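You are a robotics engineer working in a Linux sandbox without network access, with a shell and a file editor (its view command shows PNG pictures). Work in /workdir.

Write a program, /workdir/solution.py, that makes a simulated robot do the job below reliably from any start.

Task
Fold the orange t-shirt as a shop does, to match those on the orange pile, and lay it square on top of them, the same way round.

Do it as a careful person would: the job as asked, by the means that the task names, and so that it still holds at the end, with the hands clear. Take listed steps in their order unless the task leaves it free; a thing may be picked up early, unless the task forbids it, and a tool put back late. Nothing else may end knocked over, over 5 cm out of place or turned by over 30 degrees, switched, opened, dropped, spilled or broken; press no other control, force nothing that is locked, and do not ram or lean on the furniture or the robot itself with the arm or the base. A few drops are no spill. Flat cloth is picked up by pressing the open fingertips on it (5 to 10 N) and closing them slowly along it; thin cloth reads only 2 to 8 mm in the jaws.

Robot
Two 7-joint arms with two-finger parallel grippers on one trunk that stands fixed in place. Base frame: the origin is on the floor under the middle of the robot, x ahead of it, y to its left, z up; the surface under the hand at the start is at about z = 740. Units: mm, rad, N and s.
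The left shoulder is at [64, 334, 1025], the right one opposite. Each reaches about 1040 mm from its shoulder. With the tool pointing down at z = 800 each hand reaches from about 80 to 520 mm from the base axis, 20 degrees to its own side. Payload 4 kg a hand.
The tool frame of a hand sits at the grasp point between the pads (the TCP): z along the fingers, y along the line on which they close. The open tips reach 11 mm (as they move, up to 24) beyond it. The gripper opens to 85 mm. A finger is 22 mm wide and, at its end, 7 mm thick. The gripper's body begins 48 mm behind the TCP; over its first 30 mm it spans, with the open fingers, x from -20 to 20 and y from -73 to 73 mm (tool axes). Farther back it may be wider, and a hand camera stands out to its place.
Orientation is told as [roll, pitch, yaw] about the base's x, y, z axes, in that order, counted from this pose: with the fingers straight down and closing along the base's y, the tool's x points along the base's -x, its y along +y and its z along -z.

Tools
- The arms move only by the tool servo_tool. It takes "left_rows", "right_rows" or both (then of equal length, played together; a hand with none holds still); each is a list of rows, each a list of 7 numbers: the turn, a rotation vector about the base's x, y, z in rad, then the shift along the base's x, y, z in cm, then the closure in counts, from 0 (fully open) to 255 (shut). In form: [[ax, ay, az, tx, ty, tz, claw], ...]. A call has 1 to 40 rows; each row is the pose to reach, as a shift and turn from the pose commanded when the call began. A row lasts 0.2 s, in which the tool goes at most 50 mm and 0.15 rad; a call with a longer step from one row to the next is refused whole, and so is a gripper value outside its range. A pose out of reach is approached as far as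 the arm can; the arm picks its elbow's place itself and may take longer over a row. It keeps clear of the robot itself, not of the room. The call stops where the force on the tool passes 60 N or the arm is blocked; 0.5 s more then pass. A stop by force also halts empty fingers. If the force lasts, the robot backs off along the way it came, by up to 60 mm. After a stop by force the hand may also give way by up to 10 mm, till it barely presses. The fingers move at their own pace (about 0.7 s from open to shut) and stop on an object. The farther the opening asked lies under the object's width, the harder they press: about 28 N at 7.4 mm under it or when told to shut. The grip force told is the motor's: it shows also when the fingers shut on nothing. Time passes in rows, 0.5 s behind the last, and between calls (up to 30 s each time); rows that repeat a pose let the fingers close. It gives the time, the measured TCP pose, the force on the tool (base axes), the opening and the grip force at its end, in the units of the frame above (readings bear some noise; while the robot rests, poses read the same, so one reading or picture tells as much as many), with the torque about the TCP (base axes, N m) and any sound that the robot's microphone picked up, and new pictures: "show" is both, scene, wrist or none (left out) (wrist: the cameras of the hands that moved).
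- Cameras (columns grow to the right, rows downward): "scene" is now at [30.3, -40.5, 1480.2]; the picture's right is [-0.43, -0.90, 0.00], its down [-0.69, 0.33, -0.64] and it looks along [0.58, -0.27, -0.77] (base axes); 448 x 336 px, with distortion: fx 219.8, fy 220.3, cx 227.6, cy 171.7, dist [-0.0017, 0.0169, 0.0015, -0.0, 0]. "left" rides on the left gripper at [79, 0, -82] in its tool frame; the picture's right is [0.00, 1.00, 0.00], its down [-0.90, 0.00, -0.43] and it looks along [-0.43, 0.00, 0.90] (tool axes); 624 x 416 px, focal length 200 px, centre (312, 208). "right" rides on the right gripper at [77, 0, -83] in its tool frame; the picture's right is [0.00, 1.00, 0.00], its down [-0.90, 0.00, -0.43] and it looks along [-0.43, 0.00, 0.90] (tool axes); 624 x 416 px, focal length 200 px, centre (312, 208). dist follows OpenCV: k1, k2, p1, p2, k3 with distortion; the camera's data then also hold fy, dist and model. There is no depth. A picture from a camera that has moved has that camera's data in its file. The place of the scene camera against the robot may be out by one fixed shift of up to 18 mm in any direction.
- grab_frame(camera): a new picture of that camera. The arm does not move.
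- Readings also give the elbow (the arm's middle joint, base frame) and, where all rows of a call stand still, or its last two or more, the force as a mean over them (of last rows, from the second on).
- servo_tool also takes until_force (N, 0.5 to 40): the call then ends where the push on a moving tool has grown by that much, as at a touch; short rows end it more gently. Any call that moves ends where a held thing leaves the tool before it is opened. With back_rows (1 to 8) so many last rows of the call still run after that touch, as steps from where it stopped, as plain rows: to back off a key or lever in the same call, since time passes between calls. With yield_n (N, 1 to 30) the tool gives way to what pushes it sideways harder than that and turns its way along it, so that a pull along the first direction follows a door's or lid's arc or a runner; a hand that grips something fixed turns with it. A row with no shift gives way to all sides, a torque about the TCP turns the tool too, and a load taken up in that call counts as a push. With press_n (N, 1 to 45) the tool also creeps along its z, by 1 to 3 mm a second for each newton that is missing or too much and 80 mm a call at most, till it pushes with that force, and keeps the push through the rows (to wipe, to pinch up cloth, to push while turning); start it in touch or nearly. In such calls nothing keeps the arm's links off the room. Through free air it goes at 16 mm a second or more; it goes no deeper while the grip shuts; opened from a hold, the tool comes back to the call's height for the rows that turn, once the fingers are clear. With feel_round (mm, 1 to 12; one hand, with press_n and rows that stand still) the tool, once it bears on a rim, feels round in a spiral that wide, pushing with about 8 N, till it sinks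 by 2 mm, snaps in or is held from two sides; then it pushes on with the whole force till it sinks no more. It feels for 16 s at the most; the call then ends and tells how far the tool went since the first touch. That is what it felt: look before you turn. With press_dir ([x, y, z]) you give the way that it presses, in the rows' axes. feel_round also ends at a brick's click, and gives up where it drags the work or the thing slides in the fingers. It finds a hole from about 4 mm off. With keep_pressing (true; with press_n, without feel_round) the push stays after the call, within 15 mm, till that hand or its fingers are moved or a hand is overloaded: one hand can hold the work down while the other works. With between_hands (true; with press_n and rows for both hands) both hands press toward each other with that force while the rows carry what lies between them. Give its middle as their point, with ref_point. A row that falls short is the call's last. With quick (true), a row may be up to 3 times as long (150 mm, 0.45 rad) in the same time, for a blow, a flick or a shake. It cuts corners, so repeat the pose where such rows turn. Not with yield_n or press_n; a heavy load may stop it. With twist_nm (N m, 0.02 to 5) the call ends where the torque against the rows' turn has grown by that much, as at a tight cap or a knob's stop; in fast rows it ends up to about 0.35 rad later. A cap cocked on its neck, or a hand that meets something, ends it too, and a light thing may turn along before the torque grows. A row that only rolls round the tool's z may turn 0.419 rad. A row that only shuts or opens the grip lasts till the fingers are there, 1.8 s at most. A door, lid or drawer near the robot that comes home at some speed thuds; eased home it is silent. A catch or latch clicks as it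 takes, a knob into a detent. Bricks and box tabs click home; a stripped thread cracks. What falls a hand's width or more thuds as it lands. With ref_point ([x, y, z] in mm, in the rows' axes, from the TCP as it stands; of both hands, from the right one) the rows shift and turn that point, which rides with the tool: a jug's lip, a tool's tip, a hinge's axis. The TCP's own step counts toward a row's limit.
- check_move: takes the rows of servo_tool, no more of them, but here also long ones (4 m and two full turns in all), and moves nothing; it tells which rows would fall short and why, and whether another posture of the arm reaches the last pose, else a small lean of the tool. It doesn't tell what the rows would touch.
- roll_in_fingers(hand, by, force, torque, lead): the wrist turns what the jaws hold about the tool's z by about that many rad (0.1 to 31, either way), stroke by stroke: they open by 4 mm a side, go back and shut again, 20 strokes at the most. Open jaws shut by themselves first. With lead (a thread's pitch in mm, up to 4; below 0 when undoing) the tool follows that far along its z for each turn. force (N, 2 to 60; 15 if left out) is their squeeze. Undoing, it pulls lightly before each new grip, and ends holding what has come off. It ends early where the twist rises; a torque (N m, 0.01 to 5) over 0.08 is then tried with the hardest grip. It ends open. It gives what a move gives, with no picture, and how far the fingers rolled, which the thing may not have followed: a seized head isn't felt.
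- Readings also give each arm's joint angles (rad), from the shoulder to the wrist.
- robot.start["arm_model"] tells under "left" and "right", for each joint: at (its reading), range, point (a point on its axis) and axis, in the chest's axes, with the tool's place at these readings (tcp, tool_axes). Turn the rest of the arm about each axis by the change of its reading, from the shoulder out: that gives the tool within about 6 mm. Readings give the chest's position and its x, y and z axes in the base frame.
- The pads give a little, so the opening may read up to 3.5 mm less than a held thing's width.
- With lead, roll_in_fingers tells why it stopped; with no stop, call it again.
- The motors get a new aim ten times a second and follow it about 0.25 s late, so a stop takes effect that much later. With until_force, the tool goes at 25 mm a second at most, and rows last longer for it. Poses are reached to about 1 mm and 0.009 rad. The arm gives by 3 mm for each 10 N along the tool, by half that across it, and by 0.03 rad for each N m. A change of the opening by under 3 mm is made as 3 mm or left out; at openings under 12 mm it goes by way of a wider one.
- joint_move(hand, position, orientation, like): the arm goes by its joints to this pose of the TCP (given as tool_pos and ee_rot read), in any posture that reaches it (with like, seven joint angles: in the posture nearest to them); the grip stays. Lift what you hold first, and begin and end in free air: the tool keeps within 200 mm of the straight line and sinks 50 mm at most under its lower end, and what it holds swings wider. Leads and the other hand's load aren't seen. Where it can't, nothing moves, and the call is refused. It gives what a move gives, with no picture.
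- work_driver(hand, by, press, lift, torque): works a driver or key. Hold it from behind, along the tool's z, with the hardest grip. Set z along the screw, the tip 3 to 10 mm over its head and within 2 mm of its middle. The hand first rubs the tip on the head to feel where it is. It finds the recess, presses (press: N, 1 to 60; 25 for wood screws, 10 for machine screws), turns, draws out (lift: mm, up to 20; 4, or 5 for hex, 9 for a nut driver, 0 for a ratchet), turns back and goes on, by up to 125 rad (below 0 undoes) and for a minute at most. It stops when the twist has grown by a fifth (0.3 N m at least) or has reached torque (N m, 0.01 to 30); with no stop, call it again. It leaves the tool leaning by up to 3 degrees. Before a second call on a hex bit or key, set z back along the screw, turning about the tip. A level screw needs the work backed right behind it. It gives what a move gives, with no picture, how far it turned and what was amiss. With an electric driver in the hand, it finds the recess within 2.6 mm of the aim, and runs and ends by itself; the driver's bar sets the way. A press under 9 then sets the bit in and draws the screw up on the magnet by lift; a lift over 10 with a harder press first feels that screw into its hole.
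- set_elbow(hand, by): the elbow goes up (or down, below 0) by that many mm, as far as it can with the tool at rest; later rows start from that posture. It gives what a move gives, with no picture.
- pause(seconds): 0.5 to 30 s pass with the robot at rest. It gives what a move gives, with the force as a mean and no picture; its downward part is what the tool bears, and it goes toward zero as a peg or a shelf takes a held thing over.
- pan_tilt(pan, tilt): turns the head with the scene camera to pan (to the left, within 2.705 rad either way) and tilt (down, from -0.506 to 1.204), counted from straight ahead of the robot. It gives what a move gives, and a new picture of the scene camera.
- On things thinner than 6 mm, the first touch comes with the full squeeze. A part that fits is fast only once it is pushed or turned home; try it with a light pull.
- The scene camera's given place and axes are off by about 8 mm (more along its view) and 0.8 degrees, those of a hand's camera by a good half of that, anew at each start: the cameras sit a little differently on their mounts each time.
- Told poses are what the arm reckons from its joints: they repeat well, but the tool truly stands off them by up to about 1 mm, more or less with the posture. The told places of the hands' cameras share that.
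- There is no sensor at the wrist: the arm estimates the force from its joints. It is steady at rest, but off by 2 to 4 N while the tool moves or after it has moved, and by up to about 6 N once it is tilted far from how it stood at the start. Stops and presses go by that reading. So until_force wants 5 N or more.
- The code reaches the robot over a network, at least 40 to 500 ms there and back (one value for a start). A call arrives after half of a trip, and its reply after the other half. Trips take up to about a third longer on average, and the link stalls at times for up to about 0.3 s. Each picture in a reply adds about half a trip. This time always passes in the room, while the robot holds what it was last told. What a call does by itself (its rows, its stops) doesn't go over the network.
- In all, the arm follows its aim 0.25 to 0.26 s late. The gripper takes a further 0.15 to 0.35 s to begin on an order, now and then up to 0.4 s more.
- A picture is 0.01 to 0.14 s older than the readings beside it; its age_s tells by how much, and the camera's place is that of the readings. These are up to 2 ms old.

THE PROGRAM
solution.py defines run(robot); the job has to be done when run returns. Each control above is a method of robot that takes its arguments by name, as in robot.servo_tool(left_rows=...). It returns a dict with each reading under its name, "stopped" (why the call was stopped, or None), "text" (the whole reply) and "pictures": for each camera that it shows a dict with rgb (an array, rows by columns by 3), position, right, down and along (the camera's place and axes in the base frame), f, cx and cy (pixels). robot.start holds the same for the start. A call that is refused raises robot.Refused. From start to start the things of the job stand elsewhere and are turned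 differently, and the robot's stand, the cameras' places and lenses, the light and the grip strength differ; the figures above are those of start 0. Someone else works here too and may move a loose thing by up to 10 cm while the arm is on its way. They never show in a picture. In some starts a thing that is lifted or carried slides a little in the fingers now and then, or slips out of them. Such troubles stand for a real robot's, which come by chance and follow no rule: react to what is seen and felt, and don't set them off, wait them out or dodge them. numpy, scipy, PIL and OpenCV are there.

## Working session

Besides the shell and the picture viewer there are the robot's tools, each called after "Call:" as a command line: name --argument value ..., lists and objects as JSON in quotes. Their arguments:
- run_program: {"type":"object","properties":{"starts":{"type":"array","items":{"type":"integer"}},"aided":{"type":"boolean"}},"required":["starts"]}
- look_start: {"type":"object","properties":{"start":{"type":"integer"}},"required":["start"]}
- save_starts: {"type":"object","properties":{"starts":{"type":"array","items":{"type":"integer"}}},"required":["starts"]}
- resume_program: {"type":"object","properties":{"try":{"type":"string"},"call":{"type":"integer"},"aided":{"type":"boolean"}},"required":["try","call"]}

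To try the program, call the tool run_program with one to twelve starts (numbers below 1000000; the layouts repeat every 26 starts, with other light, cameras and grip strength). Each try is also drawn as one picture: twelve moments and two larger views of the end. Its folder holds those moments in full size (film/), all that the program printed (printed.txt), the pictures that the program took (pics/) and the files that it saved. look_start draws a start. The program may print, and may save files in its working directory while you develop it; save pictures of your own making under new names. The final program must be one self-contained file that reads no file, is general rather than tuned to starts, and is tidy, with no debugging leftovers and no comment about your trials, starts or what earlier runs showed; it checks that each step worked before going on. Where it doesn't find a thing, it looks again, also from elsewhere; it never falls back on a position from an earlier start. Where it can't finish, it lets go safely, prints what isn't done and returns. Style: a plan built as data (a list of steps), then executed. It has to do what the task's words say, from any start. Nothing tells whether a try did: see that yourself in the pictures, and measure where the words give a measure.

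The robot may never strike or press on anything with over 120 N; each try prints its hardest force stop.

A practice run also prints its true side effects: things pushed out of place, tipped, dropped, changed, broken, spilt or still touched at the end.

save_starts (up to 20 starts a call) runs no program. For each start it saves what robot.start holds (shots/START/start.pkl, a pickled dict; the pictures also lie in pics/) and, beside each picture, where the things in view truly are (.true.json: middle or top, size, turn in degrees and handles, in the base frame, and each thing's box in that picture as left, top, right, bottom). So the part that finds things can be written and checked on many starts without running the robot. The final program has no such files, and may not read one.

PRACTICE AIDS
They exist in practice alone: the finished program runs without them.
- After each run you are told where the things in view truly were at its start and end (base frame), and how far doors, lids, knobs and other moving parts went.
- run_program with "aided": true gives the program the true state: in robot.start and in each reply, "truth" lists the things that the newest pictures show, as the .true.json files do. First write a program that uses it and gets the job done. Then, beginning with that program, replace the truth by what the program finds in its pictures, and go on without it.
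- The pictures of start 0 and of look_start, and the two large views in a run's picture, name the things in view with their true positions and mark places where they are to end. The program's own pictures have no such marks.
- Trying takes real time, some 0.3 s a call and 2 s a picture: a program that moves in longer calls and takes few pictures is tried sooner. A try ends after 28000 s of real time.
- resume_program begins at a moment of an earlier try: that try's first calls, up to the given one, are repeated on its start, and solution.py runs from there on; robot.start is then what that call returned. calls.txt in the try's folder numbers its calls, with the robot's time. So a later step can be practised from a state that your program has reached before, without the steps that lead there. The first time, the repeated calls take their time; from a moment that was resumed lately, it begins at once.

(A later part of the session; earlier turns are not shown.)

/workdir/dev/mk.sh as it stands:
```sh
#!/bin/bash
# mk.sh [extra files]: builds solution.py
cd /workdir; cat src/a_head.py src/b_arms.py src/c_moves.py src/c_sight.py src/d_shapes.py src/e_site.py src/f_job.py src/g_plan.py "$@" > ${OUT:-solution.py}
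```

```bash
cd /workdir; cat src/c_sight* src/d_shapes*
```

```text
# ---------------------------------------------------------------- cameras

CAMERAS = ('left', 'right', 'scene')
MOUNT_PLAY = {'left': (5., .008), 'right': (5., .008), 'scene': (14., .015)}
TABLE_TINT = (.82, .84)
PIXEL = 2.5


class View:
    """A picture, white-balanced on the green table and sorted into cloth and table.

    `fixes` holds each camera's measured offset on its mount."""

    def __init__(self, name, picture, fixes):
        self.name, self.picture, self.fixes = name, picture, fixes
        self.rgb = picture['rgb'].astype(np.float32)
        r, g, b = cv2.split(cv2.GaussianBlur(self.rgb, (0, 0), .6) + 1)
        greenish = (g * g > 1.17 * r * b) & (g > .92 * r) & (g > 50)
        if greenish.mean() > .04:
            r, b = (c * share / np.median((c / g)[greenish]) for c, share in zip((r, b), TABLE_TINT))
        self.cloth = ((r > 1.38 * g) & (r > 1.7 * b) & (r > 45)).astype(np.float32)
        self.table = ((g * g > 1.17 * r * b) & (g > 1.02 * r) & (g > 36)).astype(np.float32)

    def place(self, fix=None):
        """The camera's position and its axes (right, down, along) as rows."""
        fix = self.fixes[self.name] if fix is None else fix
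        axes = np.array([self.picture[key] for key in ('right', 'down', 'along')])
        return self.picture['position'] + fix[:3] @ axes, Rotation.from_rotvec(fix[3:]).as_matrix() @ axes

    def lookup(self, points):
        """Column and row for each point of a level plane, and the pixels that fall on a square mm there."""
        (position, axes), p = self.place(), self.picture
        x, y, depth = np.moveaxis(((points - position) @ axes.T).astype(np.float32), -1, 0)
        ahead, depth = depth > 20, np.maximum(depth, 20)
        x, y = np.clip(x / depth, -3, 3), np.clip(y / depth, -3, 3)
        k1, k2, p1, p2, k3 = (float(k) for k in p.get('dist', [0.] * 5))
        r2 = x * x + y * y
        radial = 1 + r2 * (k1 + r2 * (k2 + r2 * k3))
        columns = p['cx'] + p['f'] * (x * radial + 2 * p1 * x * y + p2 * (r2 + 2 * x * x))
        rows = p['cy'] + p.get('fy', p['f']) * (y * radial + p1 * (r2 + 2 * y * y) + 2 * p2 * x * y)
        density = p['f'] ** 2 * max(position[2] - points[0, 0, 2], 0.) / depth ** 3
        return np.where(ahead, columns, -9).astype(np.float32), rows.astype(np.float32), density.astype(np.float32)

    def from_above(self, points, *layers):
        columns, rows, density = self.lookup(points)
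        return [density] + [cv2.remap(layer, columns, rows, cv2.INTER_LINEAR) for layer in layers]


def level_grid(low, high, height, step=PIXEL):
    x, y = np.meshgrid(*(np.arange(a, b, step) for a, b in zip(low, high)), indexing='ij')
    return np.stack([x, y, np.full_like(x, TABLE_Z + height)], -1)


def disc(radius):
    return cv2.getStructuringElement(cv2.MORPH_ELLIPSE, (2 * radius + 1,) * 2)


def grain(view, grid, kind):
    """The fine pattern of the table or the cloth as seen from above, and where there is one."""
    region = cv2.erode(cv2.morphologyEx(kind, cv2.MORPH_CLOSE, disc(2)), disc(2))
    density, grey, seen = view.from_above(grid, np.log(view.rgb.mean(-1) + 5), region)
    seen = ((seen > .99) & (density > .015)).astype(np.float32)
    fine, coarse = (cv2.GaussianBlur(grey * seen, (0, 0), s) / (cv2.GaussianBlur(seen, (0, 0), s) + 1e-4) for s in (1.3, 7))
    return (fine - coarse) * seen, seen


def matches(first, second, size=48, search=12):
    """Pairs of grid places at which two patterns show the same patch."""
    (a, seen_a), (b, seen_b), pairs = first, second, []
    for i in range(search, a.shape[0] - size - search, 30):
        for j in range(search, a.shape[1] - size - search, 30):
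            if (seen_a * seen_b)[i:i + size, j:j + size].mean() < .85 if seen_a[i + size // 2, j + size // 2] else True:
                continue
            fit = cv2.matchTemplate(b[i - search:i + size + search, j - search:j + size + search],
                                    a[i:i + size, j:j + size], cv2.TM_CCOEFF_NORMED)
            k, m = np.unravel_index(np.argmax(fit), fit.shape)
            if fit[k, m] > .55 and 0 < k < 2 * search and 0 < m < 2 * search:
                fine = [(p[2] - p[0]) / (2 * (2 * p[1] - p[0] - p[2]) + 1e-9) for p in (fit[k - 1:k + 2, m], fit[k, m - 1:m + 2])]
                middle = vec(i, j) + (size - 1) / 2
                pairs.append((middle, middle + vec(k, m) - search + fine))
    return np.array(pairs)


def calibrate(views, fixes, low, high, step=3.):
    """Finds how each camera sits on its mount, so that all views of the table's pattern agree."""
    grid = level_grid(low, high, 0., step)
    patterns = [grain(view, grid, view.table) for view in views]
    sightings = []
    for (a, first), (b, second) in itertools.combinations(zip(views, patterns), 2):
        pairs = matches(first, second)
        if len(pairs):
            spots = [np.column_stack([low + step * pairs[:, k], np.full(len(pairs), TABLE_Z)]) for k in (0, 1)]
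            sightings.append([(view, (spot - view.place()[0]) @ view.place()[1].T) for view, spot in zip((a, b), spots)])
    play = np.repeat([MOUNT_PLAY[name] for name in CAMERAS], 3)

    def errors(scaled):
        trial = dict(zip(CAMERAS, (scaled * play).reshape(3, 6)))

        def landing(view, rays):
            position, axes = view.place(trial[view.name])
            rays = rays @ axes
            return position[:2] + rays[:, :2] * (TABLE_Z - position[2]) / rays[:, 2:]
        return np.concatenate([scaled] + [(landing(*a) - landing(*b)).ravel() / 2 for a, b in sightings])
    start = np.concatenate([fixes[name] for name in CAMERAS]) / play
    fixes.update(zip(CAMERAS, (optimize.least_squares(errors, start, loss='soft_l1').x * play).reshape(3, 6)))


class TopView:
    """What several views together show of the table: cloth, bare table, or neither where all are blocked.

    A place counts as cloth only if it looks so at each of `heights`, which leaves out the sides of thick things."""

    def __init__(self, views, low, high, heights=(3.,), ignore=None):
        self.low, self.views = vec(*low), views
        grids = [level_grid(low, high, height) for height in heights]
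        self.grid = grids[0]
        cloth, table = np.zeros((2,) + self.grid.shape[:2], np.float32)
        for view in views:
            weights, sees_cloth, sees_table = np.stack([view.from_above(grid, view.cloth, view.table) for grid in grids], 1)
            weight = np.minimum(weights[0], .4)
            if ignore is not None:
                sees_cloth *= ~self.shadow(view.place()[0], ignore)
            cloth += weight * sees_cloth.min(0)
            table += weight * sees_table.max(0)
        cloth, table = (cv2.GaussianBlur(votes, (0, 0), 1.) for votes in (cloth, table))
        self.cloth = (cloth > 1.3 * table) & (cloth > .002)
        self.table = ~self.cloth & (table > .002)

    def shadow(self, eye, corners):
        """The part of the table that a convex body hides from an eye."""
        drop = np.minimum(corners[:, 2:] - eye[2], -30.)
        spots = eye[:2] + (corners[:, :2] - eye[:2]) * (self.grid[0, 0, 2] - eye[2]) / drop
        mask = np.zeros(self.grid.shape[:2], np.uint8)
        cv2.fillConvexPoly(mask, cv2.convexHull(np.round((spots - self.low) / PIXEL)[:, ::-1].astype(np.int32)), 1)
        return mask > 0

    def seen(self, points):
        """Whether each place was in sight of a camera."""
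        return ndimage.map_coordinates(self.cloth | self.table, ((points - self.low) / PIXEL).T, order=0)

    def table_bounds(self):
        """The near right and the far left corner of as much of the table as is seen."""
        labels, count = ndimage.label(cv2.morphologyEx((self.table | self.cloth).astype(np.uint8), cv2.MORPH_OPEN, disc(6)))
        top = labels == 1 + np.argmax(ndimage.sum(self.table, labels, range(1, count + 1)))
        top &= self.table
        spans = [np.flatnonzero(top.sum(axis) * PIXEL > 120) for axis in (1, 0)]
        return [self.low + PIXEL * vec(spans[0][end], spans[1][end]) for end in (0, -1)]

    def pieces(self, least=6000.):
        """The separate patches of cloth on the table, largest first."""
        solid = cv2.morphologyEx(self.cloth.astype(np.uint8), cv2.MORPH_OPEN, disc(1))
        near_table = cv2.dilate(self.table.astype(np.uint8), disc(3)) > 0
        found = []
        for contour in cv2.findContours(solid, cv2.RETR_EXTERNAL, cv2.CHAIN_APPROX_NONE)[0]:
            cells = contour[:, 0, ::-1]
            clear = near_table[cells[:, 0], cells[:, 1]]
            if cv2.contourArea(contour) * PIXEL ** 2 > least and clear.mean() > .25:
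                found.append(Piece(self.low + PIXEL * cells, clear))
        return sorted(found, key=lambda piece: -piece.area)
# ---------------------------------------------------------------- shapes

@dataclass
class Frame:
    """A shirt's own axes on the table: u runs toward the collar, v across it."""
    origin: np.ndarray
    angle: float

    @property
    def axes(self):
        return np.array([toward(self.angle), toward(self.angle + 90)])

    def place(self, uv):
        return self.origin + np.asarray(uv, float) @ self.axes

    def moved(self, uv, turn=0.):
        return Frame(self.place(uv), self.angle + turn)

    def local(self, xy):
        return (np.asarray(xy, float)[..., :2] - self.origin) @ self.axes.T


@dataclass
class Corner:
    point: np.ndarray
    out: np.ndarray
    turn: float


class Piece:
    """The outline of a patch of cloth, counterclockwise in steps of 5 mm. `clear` marks where bare table borders it."""

    def __init__(self, points, clear):
        signed = cv2.contourArea(points.astype(np.float32), True)
        if signed < 0:
            points, clear = points[::-1], clear[::-1]
        points = ndimage.gaussian_filter1d(points, 1., axis=0, mode='wrap')
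        way = np.concatenate([[0.], np.cumsum(np.linalg.norm(np.diff(points, axis=0), axis=1))])
        picks = np.minimum(np.searchsorted(way, np.arange(0., way[-1], 5.)), len(points) - 1)
        along = np.roll(points, -3, 0) - np.roll(points, 3, 0)
        self.normals = (along[:, ::-1] * vec(1, -1) / np.maximum(np.linalg.norm(along, axis=1), 1e-6)[:, None])[picks]
        self.points, self.clear = points[picks] + self.normals * PIXEL / 2, clear[picks]
        self.area = abs(signed) + way[-1] * PIXEL / 2
        moments = cv2.moments(self.points.astype(np.float32))
        self.centre = vec(moments['m10'], moments['m01']) / moments['m00']

    @property
    def edge(self):
        return self.points[self.clear]

    def corners(self, arm=9, least=40.):
        """Places where the outline turns outward by that many degrees or more."""
        before, after = self.points - np.roll(self.points, arm, 0), np.roll(self.points, -arm, 0) - self.points
        turns = wrap(np.degrees(np.arctan2(after[:, 1], after[:, 0]) - np.arctan2(before[:, 1], before[:, 0])))
        peaks = (turns >= ndimage.maximum_filter1d(turns, 2 * arm + 1, mode='wrap')) & (turns > least)
        return [Corner(self.points[i], unit(unit(before[i]) - unit(after[i])), turns[i]) for i in np.flatnonzero(peaks)]

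    def distance(self, points):
        return np.linalg.norm(self.points - np.asarray(points)[..., None, :], axis=-1).min(-1)

    def corner_at(self, point, arm=9):
        """The outline's nearest place to a point, with the way out of the cloth there."""
        i = int(np.argmin(np.linalg.norm(self.points - point, axis=1)))
        return Corner(self.points[i], unit(np.take(self.normals, range(i - arm, i + arm + 1), 0, mode='wrap').sum(0)), 0.)

    def farthest(self, way):
        return self.corner_at(self.points[np.argmax(self.points @ way)])


def border(pieces, frame, axis, sign, span):
    """Where the straight edge that faces along a frame's axis lies, at both ends of a span along that edge."""
    uv = frame.local(np.vstack([piece.edge[sign * piece.normals[piece.clear] @ frame.axes[axis] > .8] for piece in pieces]))
    uv = uv[(uv[:, 1 - axis] > span[0]) & (uv[:, 1 - axis] < span[1])]
    if len(uv) < 10 or np.ptp(uv[:, 1 - axis]) < .35 * (span[1] - span[0]):
        raise Mishap('an edge of the shirt is not where it should be')
    slope, offset = stats.theilslopes(uv[:, axis], uv[:, 1 - axis], method='joint')[:2]
    return offset + slope * vec(*span)


class Pattern:
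    """A known outline that can be laid over the edges seen."""
    STEP, MARGIN = 2., 160.

    def __init__(self, polygon):
        self.polygon = np.array(polygon, float)
        self.area = cv2.contourArea(self.polygon.astype(np.float32))
        self.middle = (self.polygon.min(0) + self.polygon.max(0)) / 2
        self.low = self.polygon.min(0) - self.MARGIN
        inside = np.zeros(((self.polygon.max(0) + self.MARGIN - self.low) / self.STEP).astype(int), np.uint8)
        cv2.fillPoly(inside, [np.round((self.polygon - self.low) / self.STEP)[:, ::-1].astype(np.int32)], 1)
        self.field = self.STEP * (ndimage.distance_transform_edt(1 - inside) - ndimage.distance_transform_edt(inside))

    def beyond(self, uv, order=1):
        """How far points lie outside the outline; below zero inside."""
        return ndimage.map_coordinates(self.field, np.moveaxis((uv - self.low) / self.STEP, -1, 0), order=order, mode='nearest')

    def agreement(self, uv, blur, strict, order=1):
        beyond = self.beyond(uv, order)
        return np.mean(np.exp(-(beyond / blur) ** 2) - strict * np.clip((beyond - blur) / 30, 0, 2), -1)

    def fit(self, edge, guess, turn, shift, strict=1.):
        """The frame, within that turn and shift of a guess, in which most edge points lie on the outline, and their share.

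        With `strict`, points outside the outline count against a frame, since folds only take cloth away."""
        def frame(pose):
            return Frame(pose[:2] - Frame(np.zeros(2), pose[2]).place(self.middle), pose[2])
        few = edge[::max(1, len(edge) // 110)]
        offsets = np.arange(-shift, shift + 1, max(shift / 9, 10.))
        middles = guess.place(self.middle) + np.stack(np.meshgrid(offsets, offsets), -1).reshape(-1, 2)
        seeds = []
        for angle in guess.angle + np.arange(-turn, turn + 1, 5.):
            uv = (few - middles[:, None]) @ Frame(0, angle).axes.T + self.middle
            scores = self.agreement(uv, 22., strict, 0)
            seeds.append((scores.max(), np.append(middles[np.argmax(scores)], angle)))
        peaks = ndimage.maximum_filter1d([score for score, _ in seeds], 5)
        seeds = sorted((seed for seed, peak in zip(seeds, peaks) if seed[0] >= peak), key=lambda seed: -seed[0])
        results = []
        for _, pose in seeds[:5]:
            for blur in (16., 8.):
                result = optimize.minimize(lambda p: -self.agreement(frame(p).local(edge), blur, strict), pose, method='Nelder-Mead',
                                           options={'initial_simplex': pose + np.vstack([np.zeros(3), np.diag([8., 8., 2.])]),
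                                                    'xatol': .3, 'fatol': 1e-3})
                pose = result.x
            results.append((-result.fun, pose))
        score, pose = max(results, key=lambda result: result[0])
        return frame(pose), float(score)


def mirrored(half):
    return Pattern(half + [(u, -v) for u, v in half[::-1]])


HALF_SHIRT = [(0, 253), (392, 249), (376, 297), (478, 362), (557, 295), (602, 205), (650, 90), (668, 75), (649, 40)]
SHIRT = mirrored(HALF_SHIRT)
FOLDED = mirrored([(-186, 105), (-177, 143), (148, 143), (168, 92), (180, 72), (166, 40)])
SHIRT_LENGTH, NECK_U, PRINT_U, HALF_HEM = 668., 649., 462., 253.
HALF_LENGTH, HALF_WIDTH, PILE_HEIGHT = 186., 143., 39.


def patches(views, frame, low, high, height):
    """Each view's shading (log of red) and cloth mask over a rectangle of a frame."""
    uv = level_grid(low, high, height)
    grid = np.dstack([frame.place(uv[..., :2]), uv[..., 2]])
    return [view.from_above(grid, np.log(view.rgb[..., 0] + 5), view.cloth)[1:] for view in views]


def shows_print(views, chest, height=3.):
    """Whether a line of print lies across a frame near its origin: short dark strokes, which a crease does not have."""
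    for shade, cloth in patches(views, chest, (-110, -150), (110, 150), height):
        shade = ndimage.gaussian_filter(shade, (1.2, .6))
        strokes = np.minimum(*(ndimage.grey_closing(shade, size) - shade for size in ((1, 7), (15, 1))))
        strokes = ndimage.uniform_filter(strokes * (ndimage.minimum_filter(cloth, 7) > .9), (9, 20))
        line = ndimage.maximum_filter1d(strokes, 5, 0)
        if np.min([np.roll(line, shift, 1) for shift in (-22, 0, 22)], 0)[8:-8, 32:-32].max() > .022:
            return True
    return False


def neckline(views, frame, height):
    """How strongly the dark arc of a collar shows at the forward end of a folded shirt."""
    depths = []
    for shade, cloth in patches(views, frame, (50, -45), (150, 45), height):
        if cloth.mean() > .97:
            profile = ndimage.gaussian_filter1d(shade.mean(1), 1.5)
            depths.append((ndimage.grey_closing(profile, 19) - profile).max())
    return float(np.mean(depths)) if depths else 0.


def spine(edge, frame, far):
    """The frame from the middle of the hem to the middle of the neck, and their distance.

    It goes by the near side and by the collar up to v = `far`, since a shirt is seldom laid without some skew."""
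    u, v = frame.local(edge).T
    collar, side = edge[(u > 590) & (v > -170) & (v < far)], v[(u > 20) & (u < 200) & (v < -170)]
    if len(collar) < 20 or len(side) < 15:
        raise Mishap('the collar and the hem are not both in sight')
    hem = frame.place((0, np.median(side) + HALF_HEM))
    neck = SHIRT.fit(collar, frame, 5, 45, 0.)[0].place((NECK_U, 0))
    return Frame(hem, bearing(neck - hem)), norm(neck - hem)


def fullness(top, piece, frame, side):
    """The share of one half of the shirt's outline, from hem to collar, that lies where the pattern has it."""
    path = np.array([(0, 60)] + HALF_SHIRT[:-2], float) * (1, side)
    spots = frame.place(np.vstack([np.linspace(a, b, int(norm(b - a) / 15), endpoint=False) for a, b in zip(path, path[1:])]))
    seen = top.seen(spots)
    return float(np.sum(seen & (piece.distance(spots) < 20)) / max(seen.sum(), .6 * len(spots)))
```

```bash
cd /workdir; cat src/e_site* src/g_plan*; cat dev/dbg.py dev/tv.py
```

```text
# ---------------------------------------------------------------- the place of work

ROOM = vec(100, -1400), vec(1300, 1500)
FINGER_HALF = 11.


class Site:
    """The robot at its table: what it has seen there, and how it looks, picks grips and slides the pile."""

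    def __init__(self, robot):
        self.robot, self.arms = robot, Arms(robot)
        self.fixes = {name: np.zeros(6) for name in CAMERAS}
        self.low, self.high = ROOM
        self.views = []
        self.middle = 0.
        self.pile = self.home = None
        self.pile_height = PILE_HEIGHT

    def keep(self, reading):
        self.views = [View(name, picture, self.fixes) for name, picture in reading['pictures'].items()]
        return self.views

    def lookout(self, x, y):
        """An aim from which a hand's camera sees the table, clear of the wall beyond its right end."""
        return Aim(above((x, max(y, self.low[1] - 60)), 400), 0., vec(20, 0), gap=OPEN)

    def look(self, *legs, x=540., left=None, right=None):
        """Plays the legs, then lifts the hands to where their cameras see the work, and keeps the pictures."""
        ys = {LEFT: self.middle + 280 if left is None else left, RIGHT: self.middle - 280 if right is None else right}
        rise = {hand: replace(aim, tip=above(aim.tip, 200), firm=False) for hand, aim in self.arms.aim.items()
                if aim.tip[2] < TABLE_Z + 150 and not any(hand in leg for leg in legs)}
        self.keep(self.arms.move(*legs, *([rise] if rise else []), {hand: self.lookout(x, y) for hand, y in ys.items()},
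                                 {'rows': 1}, show='both', slack=200.))
        self.arms.settle()

    def look_at_pile(self, *legs):
        x, y = self.pile.origin
        self.look(*legs, x=max(x - 150, 380.), left=max(y + 420, 100.), right=min(y + 60, max(y - 60, -800.)))

    def cloth(self, heights=(3.,)):
        """The top view of the table without the pile, and the patches of cloth in it, largest first."""
        box = self.pile.place([(a * (HALF_LENGTH + 10), b * (HALF_WIDTH + 14)) for a in (-1, 1) for b in (-1, 1)])
        corners = np.array([above(xy, height) for xy in box for height in (0, PILE_HEIGHT)])
        top = TopView(self.views, self.low - 60, self.high + 60, heights, corners)
        pieces = top.pieces()
        if not pieces:
            raise Mishap('the shirt is not in sight')
        return top, pieces

    def find_pile(self, near=None):
        """Measures the pile anew round where it is expected; tells whether it was seen."""
        near = near or self.pile
        for piece in TopView(self.views, near.origin - 400, near.origin + 400, (8., self.pile_height - 5)).pieces(50000.):
            if len(piece.edge) > 150 and norm(piece.centre - near.origin) < 190:
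                frame, score = FOLDED.fit(piece.edge, Frame(piece.centre, near.angle), 35, 30, 0.)
                if score > .4:
                    self.pile = frame
                    return True
        return False

    def on_pile(self, point, margin=0.):
        return bool(np.all(np.abs(self.pile.local(point)) < vec(HALF_LENGTH, HALF_WIDTH) + margin))

    def grip(self, point, out, gap, skew=45.):
        """A pinch that sweeps in from about `out`, by ways on which both fingers stand on the same level."""
        point = np.clip(point, self.low + 12, self.high - 12)
        raised, outs = self.on_pile(point), []

        def level(spot):
            if raised:
                return self.on_pile(spot, -8.)
            return np.all(spot > self.low + 4) and np.all(spot < self.high - 4) and not self.on_pile(spot, 24.)
        for turn in np.linspace(-skew, skew, 2 * round(skew / 22) + 1):
            way = toward(bearing(out) + turn)
            blocked = not (level(point - 6 * way) and level(point + (gap + 6) * way))
            outs.append((bearing(way), (turn / 50) ** 2 + 200 * blocked))
        return Grip(point, outs, gap, PILE_HEIGHT * raised)

    def corner_grip(self, corner, depth, **options):
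        return self.grip(corner.point - depth * corner.out, corner.out, depth + 18, **options)

    def slide_path(self, hand, side, offset, goal, others=None):
        """The cost and the aims of keeping a hand's open fingers along one side of the pile on its way.

        `others` are the other hand's aims at the same moments."""
        turn, paths = wrap(goal.angle - self.pile.angle), []
        tilts, sways = (grid.ravel() for grid in np.meshgrid(np.arange(-22., 21., 2.), np.arange(-8., 9., 2.)))
        for quarter in (90, -90):
            aims, cost = [], float(quarter > 0)
            for k, share in enumerate(np.linspace(0, 1, 7)):
                frame = Frame(self.pile.origin + share * (goal.origin - self.pile.origin), self.pile.angle + share * turn)
                yaw, leans = frame.angle - quarter * side, np.column_stack([sways, -side * tilts]) @ frame.axes
                tip, axes = above(frame.place((offset, side * (HALF_WIDTH + FINGER_HALF))), 5.), tool_axes(yaw, leans)
                costs = 40 * strain(hand, tip, axes) + ((tilts - 12) / 25) ** 2 + (sways / 12) ** 2
                if others:
                    other = others[k]
                    costs += 10 * crowding(skeleton(hand, tip, axes), skeleton(OTHER[hand], other.tip, tool_axes(other.yaw, other.lean)))
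                best = int(np.argmin(costs))
                tilt, sway = np.sin(np.radians([tilts[best], sways[best]]))
                tip += np.append(side * frame.axes[1] * 30 * max(-tilt, 0), FINGER_HALF * abs(tilt) + 46 * abs(sway))
                aims.append(Aim(tip, yaw, leans[best], True, OPEN))
                cost += costs[best] / 4
            twists = [wrap(aim.yaw - heading(hand, aim.tip)) for aim in aims]
            paths.append((cost + 1000 * (np.abs(np.diff(twists)).max() > 180), aims))
        return min(paths, key=lambda path: path[0])

    def slide_pile(self, goal, sides, offsets):
        """Slides the pile to a frame with the open fingers of one hand behind it, or of both hands at its two sides."""
        arms, choices = self.arms, []
        for offset in offsets:
            costs, paths = {}, {}
            for hand in list(sides) * len(sides):
                costs[hand], paths[hand] = self.slide_path(hand, sides[hand], offset, goal, paths.get(OTHER[hand]))
            choices.append((sum(costs.values()), paths))
        paths = min(choices, key=lambda choice: choice[0])[1]

        def beside(end, frame, off, up):
            return {hand: replace(paths[hand][end], tip=paths[hand][end].tip + np.append(side * off * frame.axes[1], up), firm=up < 100)
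                    for hand, side in sides.items()}
        arms.move(beside(0, self.pile, 26, 220), beside(0, self.pile, 22, 85), slack=60.)
        arms.settle()
        arms.move({'speed': 200, **beside(0, self.pile, 22, 60)})
        if arms.move({'speed': 60, **beside(0, self.pile, 22, 0)}, until_force=14.)['stopped']:
            raise Mishap('the fingers met something beside the pile')
        self.pile, start = goal, self.pile
        arms.move({'speed': 60, **beside(0, start, 0, 0)}, {'speed': 130, **paths}, {'rows': 1}, slack=40.)
        self.look_at_pile({'speed': 120, **beside(-1, goal, 22, 0)}, beside(-1, goal, 26, 150))
        if not self.find_pile():
            raise Mishap('the pile is not where it was slid')

    def side_toward(self, way):
        return 1. if self.pile.axes[1] @ way > 0 else -1.

    def push_pile(self, goal):
        """Pushes the pile sideways with whichever hand does it more easily."""
        side = self.side_toward(self.pile.origin - goal.origin)
        ys = [frame.origin[1] + side * HALF_WIDTH for frame in (self.pile, goal)]
        hand = min(HANDS if min(ys) - 330 > self.low[1] - 60 else [RIGHT], key=lambda h: self.slide_path(h, side, 0., goal)[0])
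        other = OTHER[hand]
        y = max(SIDE[other] * y for y in ys) + 430
        if SIDE[other] * self.arms.tip(other)[1] < y:
            self.arms.move({other: self.lookout(420, SIDE[other] * min(y, 800.))}, slack=200.)
        self.slide_pile(goal, {hand: side}, (-25., -5.))

    def carry_pile(self, goal):
        """Turns and shifts the pile between both hands."""
        side = self.side_toward(Y - X)
        self.slide_pile(goal, {LEFT: side, RIGHT: -side}, (0., 25., 50.))

    def let_go(self):
        """Lays down what is held, over the middle of the work, and lifts the hands clear."""
        arms = self.arms
        try:
            if arms.holding and max(arms.tip(hand)[2] for hand in arms.holding) > TABLE_Z + 110:
                arms.move({hand: Aim(above((560, self.middle + SIDE[hand] * (200 if hand in arms.holding else 420)),
                                           60 if hand in arms.holding else 380), gap=None if hand in arms.holding else OPEN)
                           for hand in HANDS}, slack=300.)
        except (Mishap, self.robot.Refused):
            pass
        arms.holding = set()
        arms.move({'rows': 3, **{hand: Aim(gap=max(arms.aim[hand].gap, 40.)) for hand in HANDS}})
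        self.look()


# ---------------------------------------------------------------- the plan

@dataclass
class Step:
    """`fallback` is how many steps to go back where a mishap has also undone the step before."""
    goal: str
    do: Callable
    check: Callable
    fallback: int = 0


PLAN = [
    Step('find the table, the pile and the shirt', Job.survey, Job.check_survey),
    Step('make room on the table', Job.make_room, Job.check_room),
    Step('lay the shirt out face down', Job.open_out, Job.check_open, 1),
    Step('fold in the far side', Job.fold_far_side, Job.check_far_side, 2),
    Step('fold in the near side', Job.fold_near_side, Job.check_strip, 3),
    Step('fold the collar half over', Job.fold_length, Job.check_packet, 4),
    Step('set the pile in line with the shirt', Job.turn_pile, Job.check_berth, 5),
    Step('draw the shirt onto the pile', Job.stack, Job.check_stack, 6),
    Step('put the pile back', Job.put_pile_back, Job.check_home),
]
MOST_MISHAPS = 12


def succeeds(job, action):
    try:
        action(job)
    except (Mishap, job.robot.Refused) as trouble:
        print(f'setback: {trouble}')
        return False
    return True


def execute(job, index=0):
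    """Works through the plan; returns the steps that are left undone."""
    mishaps = 0
    while index < len(PLAN) and mishaps <= MOST_MISHAPS:
        step = PLAN[index]
        if succeeds(job, step.do) and succeeds(job, step.check):
            index += 1
            continue
        mishaps += 1
        succeeds(job, Job.let_go)
        if step.fallback and not succeeds(job, PLAN[index - 1].check):
            index -= step.fallback
    return PLAN[index:]


def run(robot):
    job = Job(robot)
    undone = execute(job)
    if undone and job.home:
        succeeds(job, Job.put_pile_back)
    print('not done: ' + '; '.join(step.goal for step in undone) if undone else 'done')


# ---- development logging
import pickle as _pk, sys as _sys, time as _time, os as _os
_T0 = _time.time()
_print, _LOG = print, []


def print(*a, **k):
    if _LOG: _print(*a, file=_LOG[0], flush=True)
    if not _LOG or str(a[0]).startswith(('setback', 'done', 'not done')): _print(str(a[0])[:70], *a[1:])


_RESUME = None
_STOP = None
_UNTIL = None


def _where():
    f, names = _sys._getframe(2), []
    while f:
        names.append(f.f_code.co_name)
        f = f.f_back
    skip = ('play', 'move', 'succeeds', 'execute', 'run', '<module>', 'call', '_logged', '_run', 'inner', 'keep')
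    return '/'.join([n for n in names if n not in skip][:2][::-1])


class _Log:
    def __init__(self, robot, first=0):
        self._robot, self.Refused, self.start, self.count = robot, robot.Refused, robot.start, first
        self._file = open('replies.pkl', 'wb') if not hasattr(type(robot), 'offline') else None
        if self._file: _LOG.append(open('log.txt', 'w'))
        self._save('start', {}, robot.start, True)

    def _save(self, name, kw, r, rgb=False):
        if self._file:
            r = dict(r)
            r['pictures'] = {c: {k: (cv2.imencode('.png', v)[1] if k == 'rgb' else v) for k, v in p.items()} for c, p in (r.get('pictures') or {}).items()}
            _pk.dump((self.count, name, kw, r), self._file); self._file.flush()

    def __getattr__(self, name):
        def call(**kw):
            if _UNTIL and self._file and _time.time() > (_UNTIL[0] if abs(_time.time() - _UNTIL[0]) < 30000 else _T0 + _UNTIL[1]): raise _Done
            self.count += 1
            try:
                r = getattr(self._robot, name)(**kw)
            except self.Refused as e:
                print('  REFUSED', self.count, name, _where(), e)
                self._save(name, kw, {'refused': str(e)})
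                raise
            self._save(name, kw, r)
            hands = [h for h in HANDS if h + '_rows' in kw or kw.get('hand') == h]
            print('%3d [%4.0f|%5.1f] %-26s' % (self.count, _time.time() - _T0, r['time'], _where()[-26:]), name[:9] if name != 'servo_tool' else '',
                  *['%s%s F%.0f g%.1f' % (h[0], np.round(r[h + '_tool_pos']).astype(int).tolist(), norm(r[h + '_force']), r[h + '_finger_gap']) for h in hands],
                  ('STOP ' + str(r['stopped'])[:90]) if r['stopped'] else '', 'pic' if r.get('pictures') else '')
            for line in r['text'].split('\n'):
                if 'out of reach' in line: print('      SHORT', line[:200])
            for t in r.get('truth') or []:
                if 'neck' in t and r.get('pictures') and not t.get('name', '').startswith('folded'):
                    print('      T', np.array(t['own_corners']).astype(int).tolist(), 'neck', np.array(t['neck']).astype(int).tolist(), 'open', t['lies_open'], 'top', t['top_z'])
            return r
        return call


def _fmt(v):
    if isinstance(v, Frame): return 'Fr(%.0f,%.0f,%.1f)' % (*v.origin, v.angle)
    if isinstance(v, (float, np.floating)): return '%.3g' % v
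    if isinstance(v, np.ndarray): return str(np.round(v).astype(int).tolist())
    if isinstance(v, Hold): return 'Hold(collar %s merit %.0f last=%s span %.0f %s)' % (v.collar, v.merit, bool(v.last), v.span, [h[0] + _fmt(g.point) for h, g in v.grips.items()])
    if isinstance(v, Piece): return 'Piece(%.2f %s)' % (v.area / SHIRT.area, _fmt(v.centre))
    if isinstance(v, (tuple, list)): return '(' + ' '.join(map(_fmt, v)) + ')'
    return str(v)


def _trace(owner, name):
    f = getattr(owner, name) if owner else globals()[name]
    def inner(*a, **k):
        r = f(*a, **k)
        print('      .', name, _fmt(r), _fmt(a[0].pile) if name == 'find_pile' else '')
        return r
    setattr(owner, name, inner) if owner else globals().__setitem__(name, inner)


for _o, _n in ((Pattern, 'fit'), (None, 'shows_print'), (None, 'spine'), (None, 'fullness'), (None, 'neckline'), (Job, 'choose_hold'), (Job, 'hang'), (Site, 'find_pile'), (Job, 'straight'), (None, 'border')):
    _trace(_o, _n)


def _state(job):
    d = {k: v for k, v in job.__dict__.items() if k not in ('robot', 'arms', 'views')}
    def plain(v):
        if isinstance(v, (Frame, Aim, Piece)): return ('@', type(v).__name__, plain(v.__dict__))
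        if isinstance(v, dict): return {k: plain(x) for k, x in v.items()}
        return v
    return plain({'job': d, 'aim': job.arms.aim, 'holding': job.arms.holding})


def _restore(job, state):
    def rich(v):
        if isinstance(v, tuple) and len(v) == 3 and isinstance(v[0], str) and v[0] == '@':
            o = object.__new__(globals()[v[1]]); o.__dict__.update(rich(v[2])); return o
        if isinstance(v, dict): return {k: rich(x) for k, x in v.items()}
        return v
    s = rich(state); job.__dict__.update(s['job']); job.arms.aim = s['aim']; job.arms.holding = s['holding']


class _Done(BaseException): pass


def _wrap_step(i, step):
    do = step.do
    def inner(job):
        print('== step', i, step.goal, 'after call', job.robot.count)
        if _STOP is not None and i >= _STOP: raise _Done
        if job.robot._file: _pk.dump((i, _state(job)), open('state_%d.pkl' % job.robot.count, 'wb'))
        do(job)
    step.do = inner


for _i, _s in enumerate(PLAN): _wrap_step(_i, _s)
_execute = execute


def execute(job, index=0):
    if _RESUME:
        import base64, zlib
        index, state = _pk.loads(zlib.decompress(base64.b64decode(_RESUME[1])))
        _restore(job, state)
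        if job.robot.start.get('pictures'): job.keep(job.robot.start)
    return _execute(job, index)


_run = run


def run(robot):
    try:
        _run(_Log(robot, _RESUME[0] if _RESUME else 0))
    except _Done:
        pass
"""tv.py run [calls...]: montage of top views at looks."""
import sys,pickle,glob,cv2,numpy as np,os,re
sys.path.insert(0,'/workdir/dev')
from rep import *
os.system('OUT=/tmp/sol.py /workdir/dev/mk.sh'); m=module('/tmp/sol.py')
def fixes(run):
    f=sorted(glob.glob(f'/workdir/runs/{run}/state_*.pkl'),key=lambda p:int(re.findall(r'(\d+)\.pkl',p)[0]))
    return pickle.load(open(f[-1],'rb'))[1]['job']['fixes']
def names(run):
    return {int(l[:3]):l[17:44].strip() for l in open(f'/workdir/runs/{run}/log.txt') if re.match(r' *\d+ \[',l) and l[:3].strip().isdigit()}
def views(run,r,fx=None):
    fx=fx or fixes(run); return [m.View(c,p,fx) for c,p in full(r)['pictures'].items()]
def top(run,k,R=None,low=None,size=(800,1000),text=None,h=3.):
    R=R or records(run); r=[x for x in R if x[0]==k][0][3]; T=shirt(r); V=views(run,r)
    c=np.array(T['middle'][:2]) if T and 'middle' in T else np.array([650,100.])
    low=np.array(low if low is not None else (250,c[1]-size[1]/2)); t=m.TopView(V,low,low+size,(h,))
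    items=[('ring',np.array(T['own_corners'])[:2],(255,0,0)),('ring',np.array(T['own_corners'])[2:],(0,255,255)),('ring',np.array(T['neck']),(255,0,255))] if T else []
    nxt=[x for x in R if k<x[0]<k+6 and x[1]=='servo_tool' and 'refused' not in x[3] and min(x[3]['left_finger_gap'],x[3]['right_finger_gap'])<10]
    if nxt:
        items+=[('ring',np.array(nxt[0][3][h_+'_tool_pos']),(255,255,255)) for h_ in('left','right') if nxt[0][3][h_+'_finger_gap']<10]
    return label(draw(t,items),text or f'{run[4:]} #{k}')
def looks(run):
    N=names(run); return [k for k,n in N.items() if n in('open_out/look','finish_flap/look','fold_length/look')]
def sheet(ims,cols,path='/tmp/m.png'):
    h=max(i.shape[0] for i in ims); w=max(i.shape[1] for i in ims); S=np.zeros((h*-(-len(ims)//cols),w*cols,3),'u1')
    for n,i in enumerate(ims): S[n//cols*h:n//cols*h+i.shape[0],n%cols*w:n%cols*w+i.shape[1]]=i
    cv2.imwrite(path,S)
def job_at(run,k,R=None):
    """A Job as it stood at call k (pile and table from the last saved state before it)."""
    R=R or records(run); fs=sorted((int(re.findall(r'(\d+)\.pkl',p)[0]),p) for p in glob.glob(f'/workdir/runs/{run}/state_*.pkl'))
    st=pickle.load(open([p for n,p in fs if n<=k][-1],'rb'))[1]
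    def rich(v):
        if isinstance(v,tuple) and len(v)==3 and isinstance(v[0],str) and v[0]=='@':
            o=object.__new__(getattr(m,v[1])); o.__dict__.update(rich(v[2])); return o
        return {a:rich(b) for a,b in v.items()} if isinstance(v,dict) else v
    r=[x for x in R if x[0]==k][0][3]
    class Rb: start=full(r); Refused=Refused
    j=m.Job(Rb); j.__dict__.update(rich(st)['job']); j.keep(Rb.start); j.truth=shirt(r); return j
if __name__=='__main__':
    ims=[]
    for a in sys.argv[1:]:
        run,_,ks=a.partition(':'); R=records(run)
        ims+=[top(run,k,R) for k in ([int(x) for x in ks.split(',')] if ks else looks(run))]
    sheet(ims,4 if len(ims)<=16 else 5)
```

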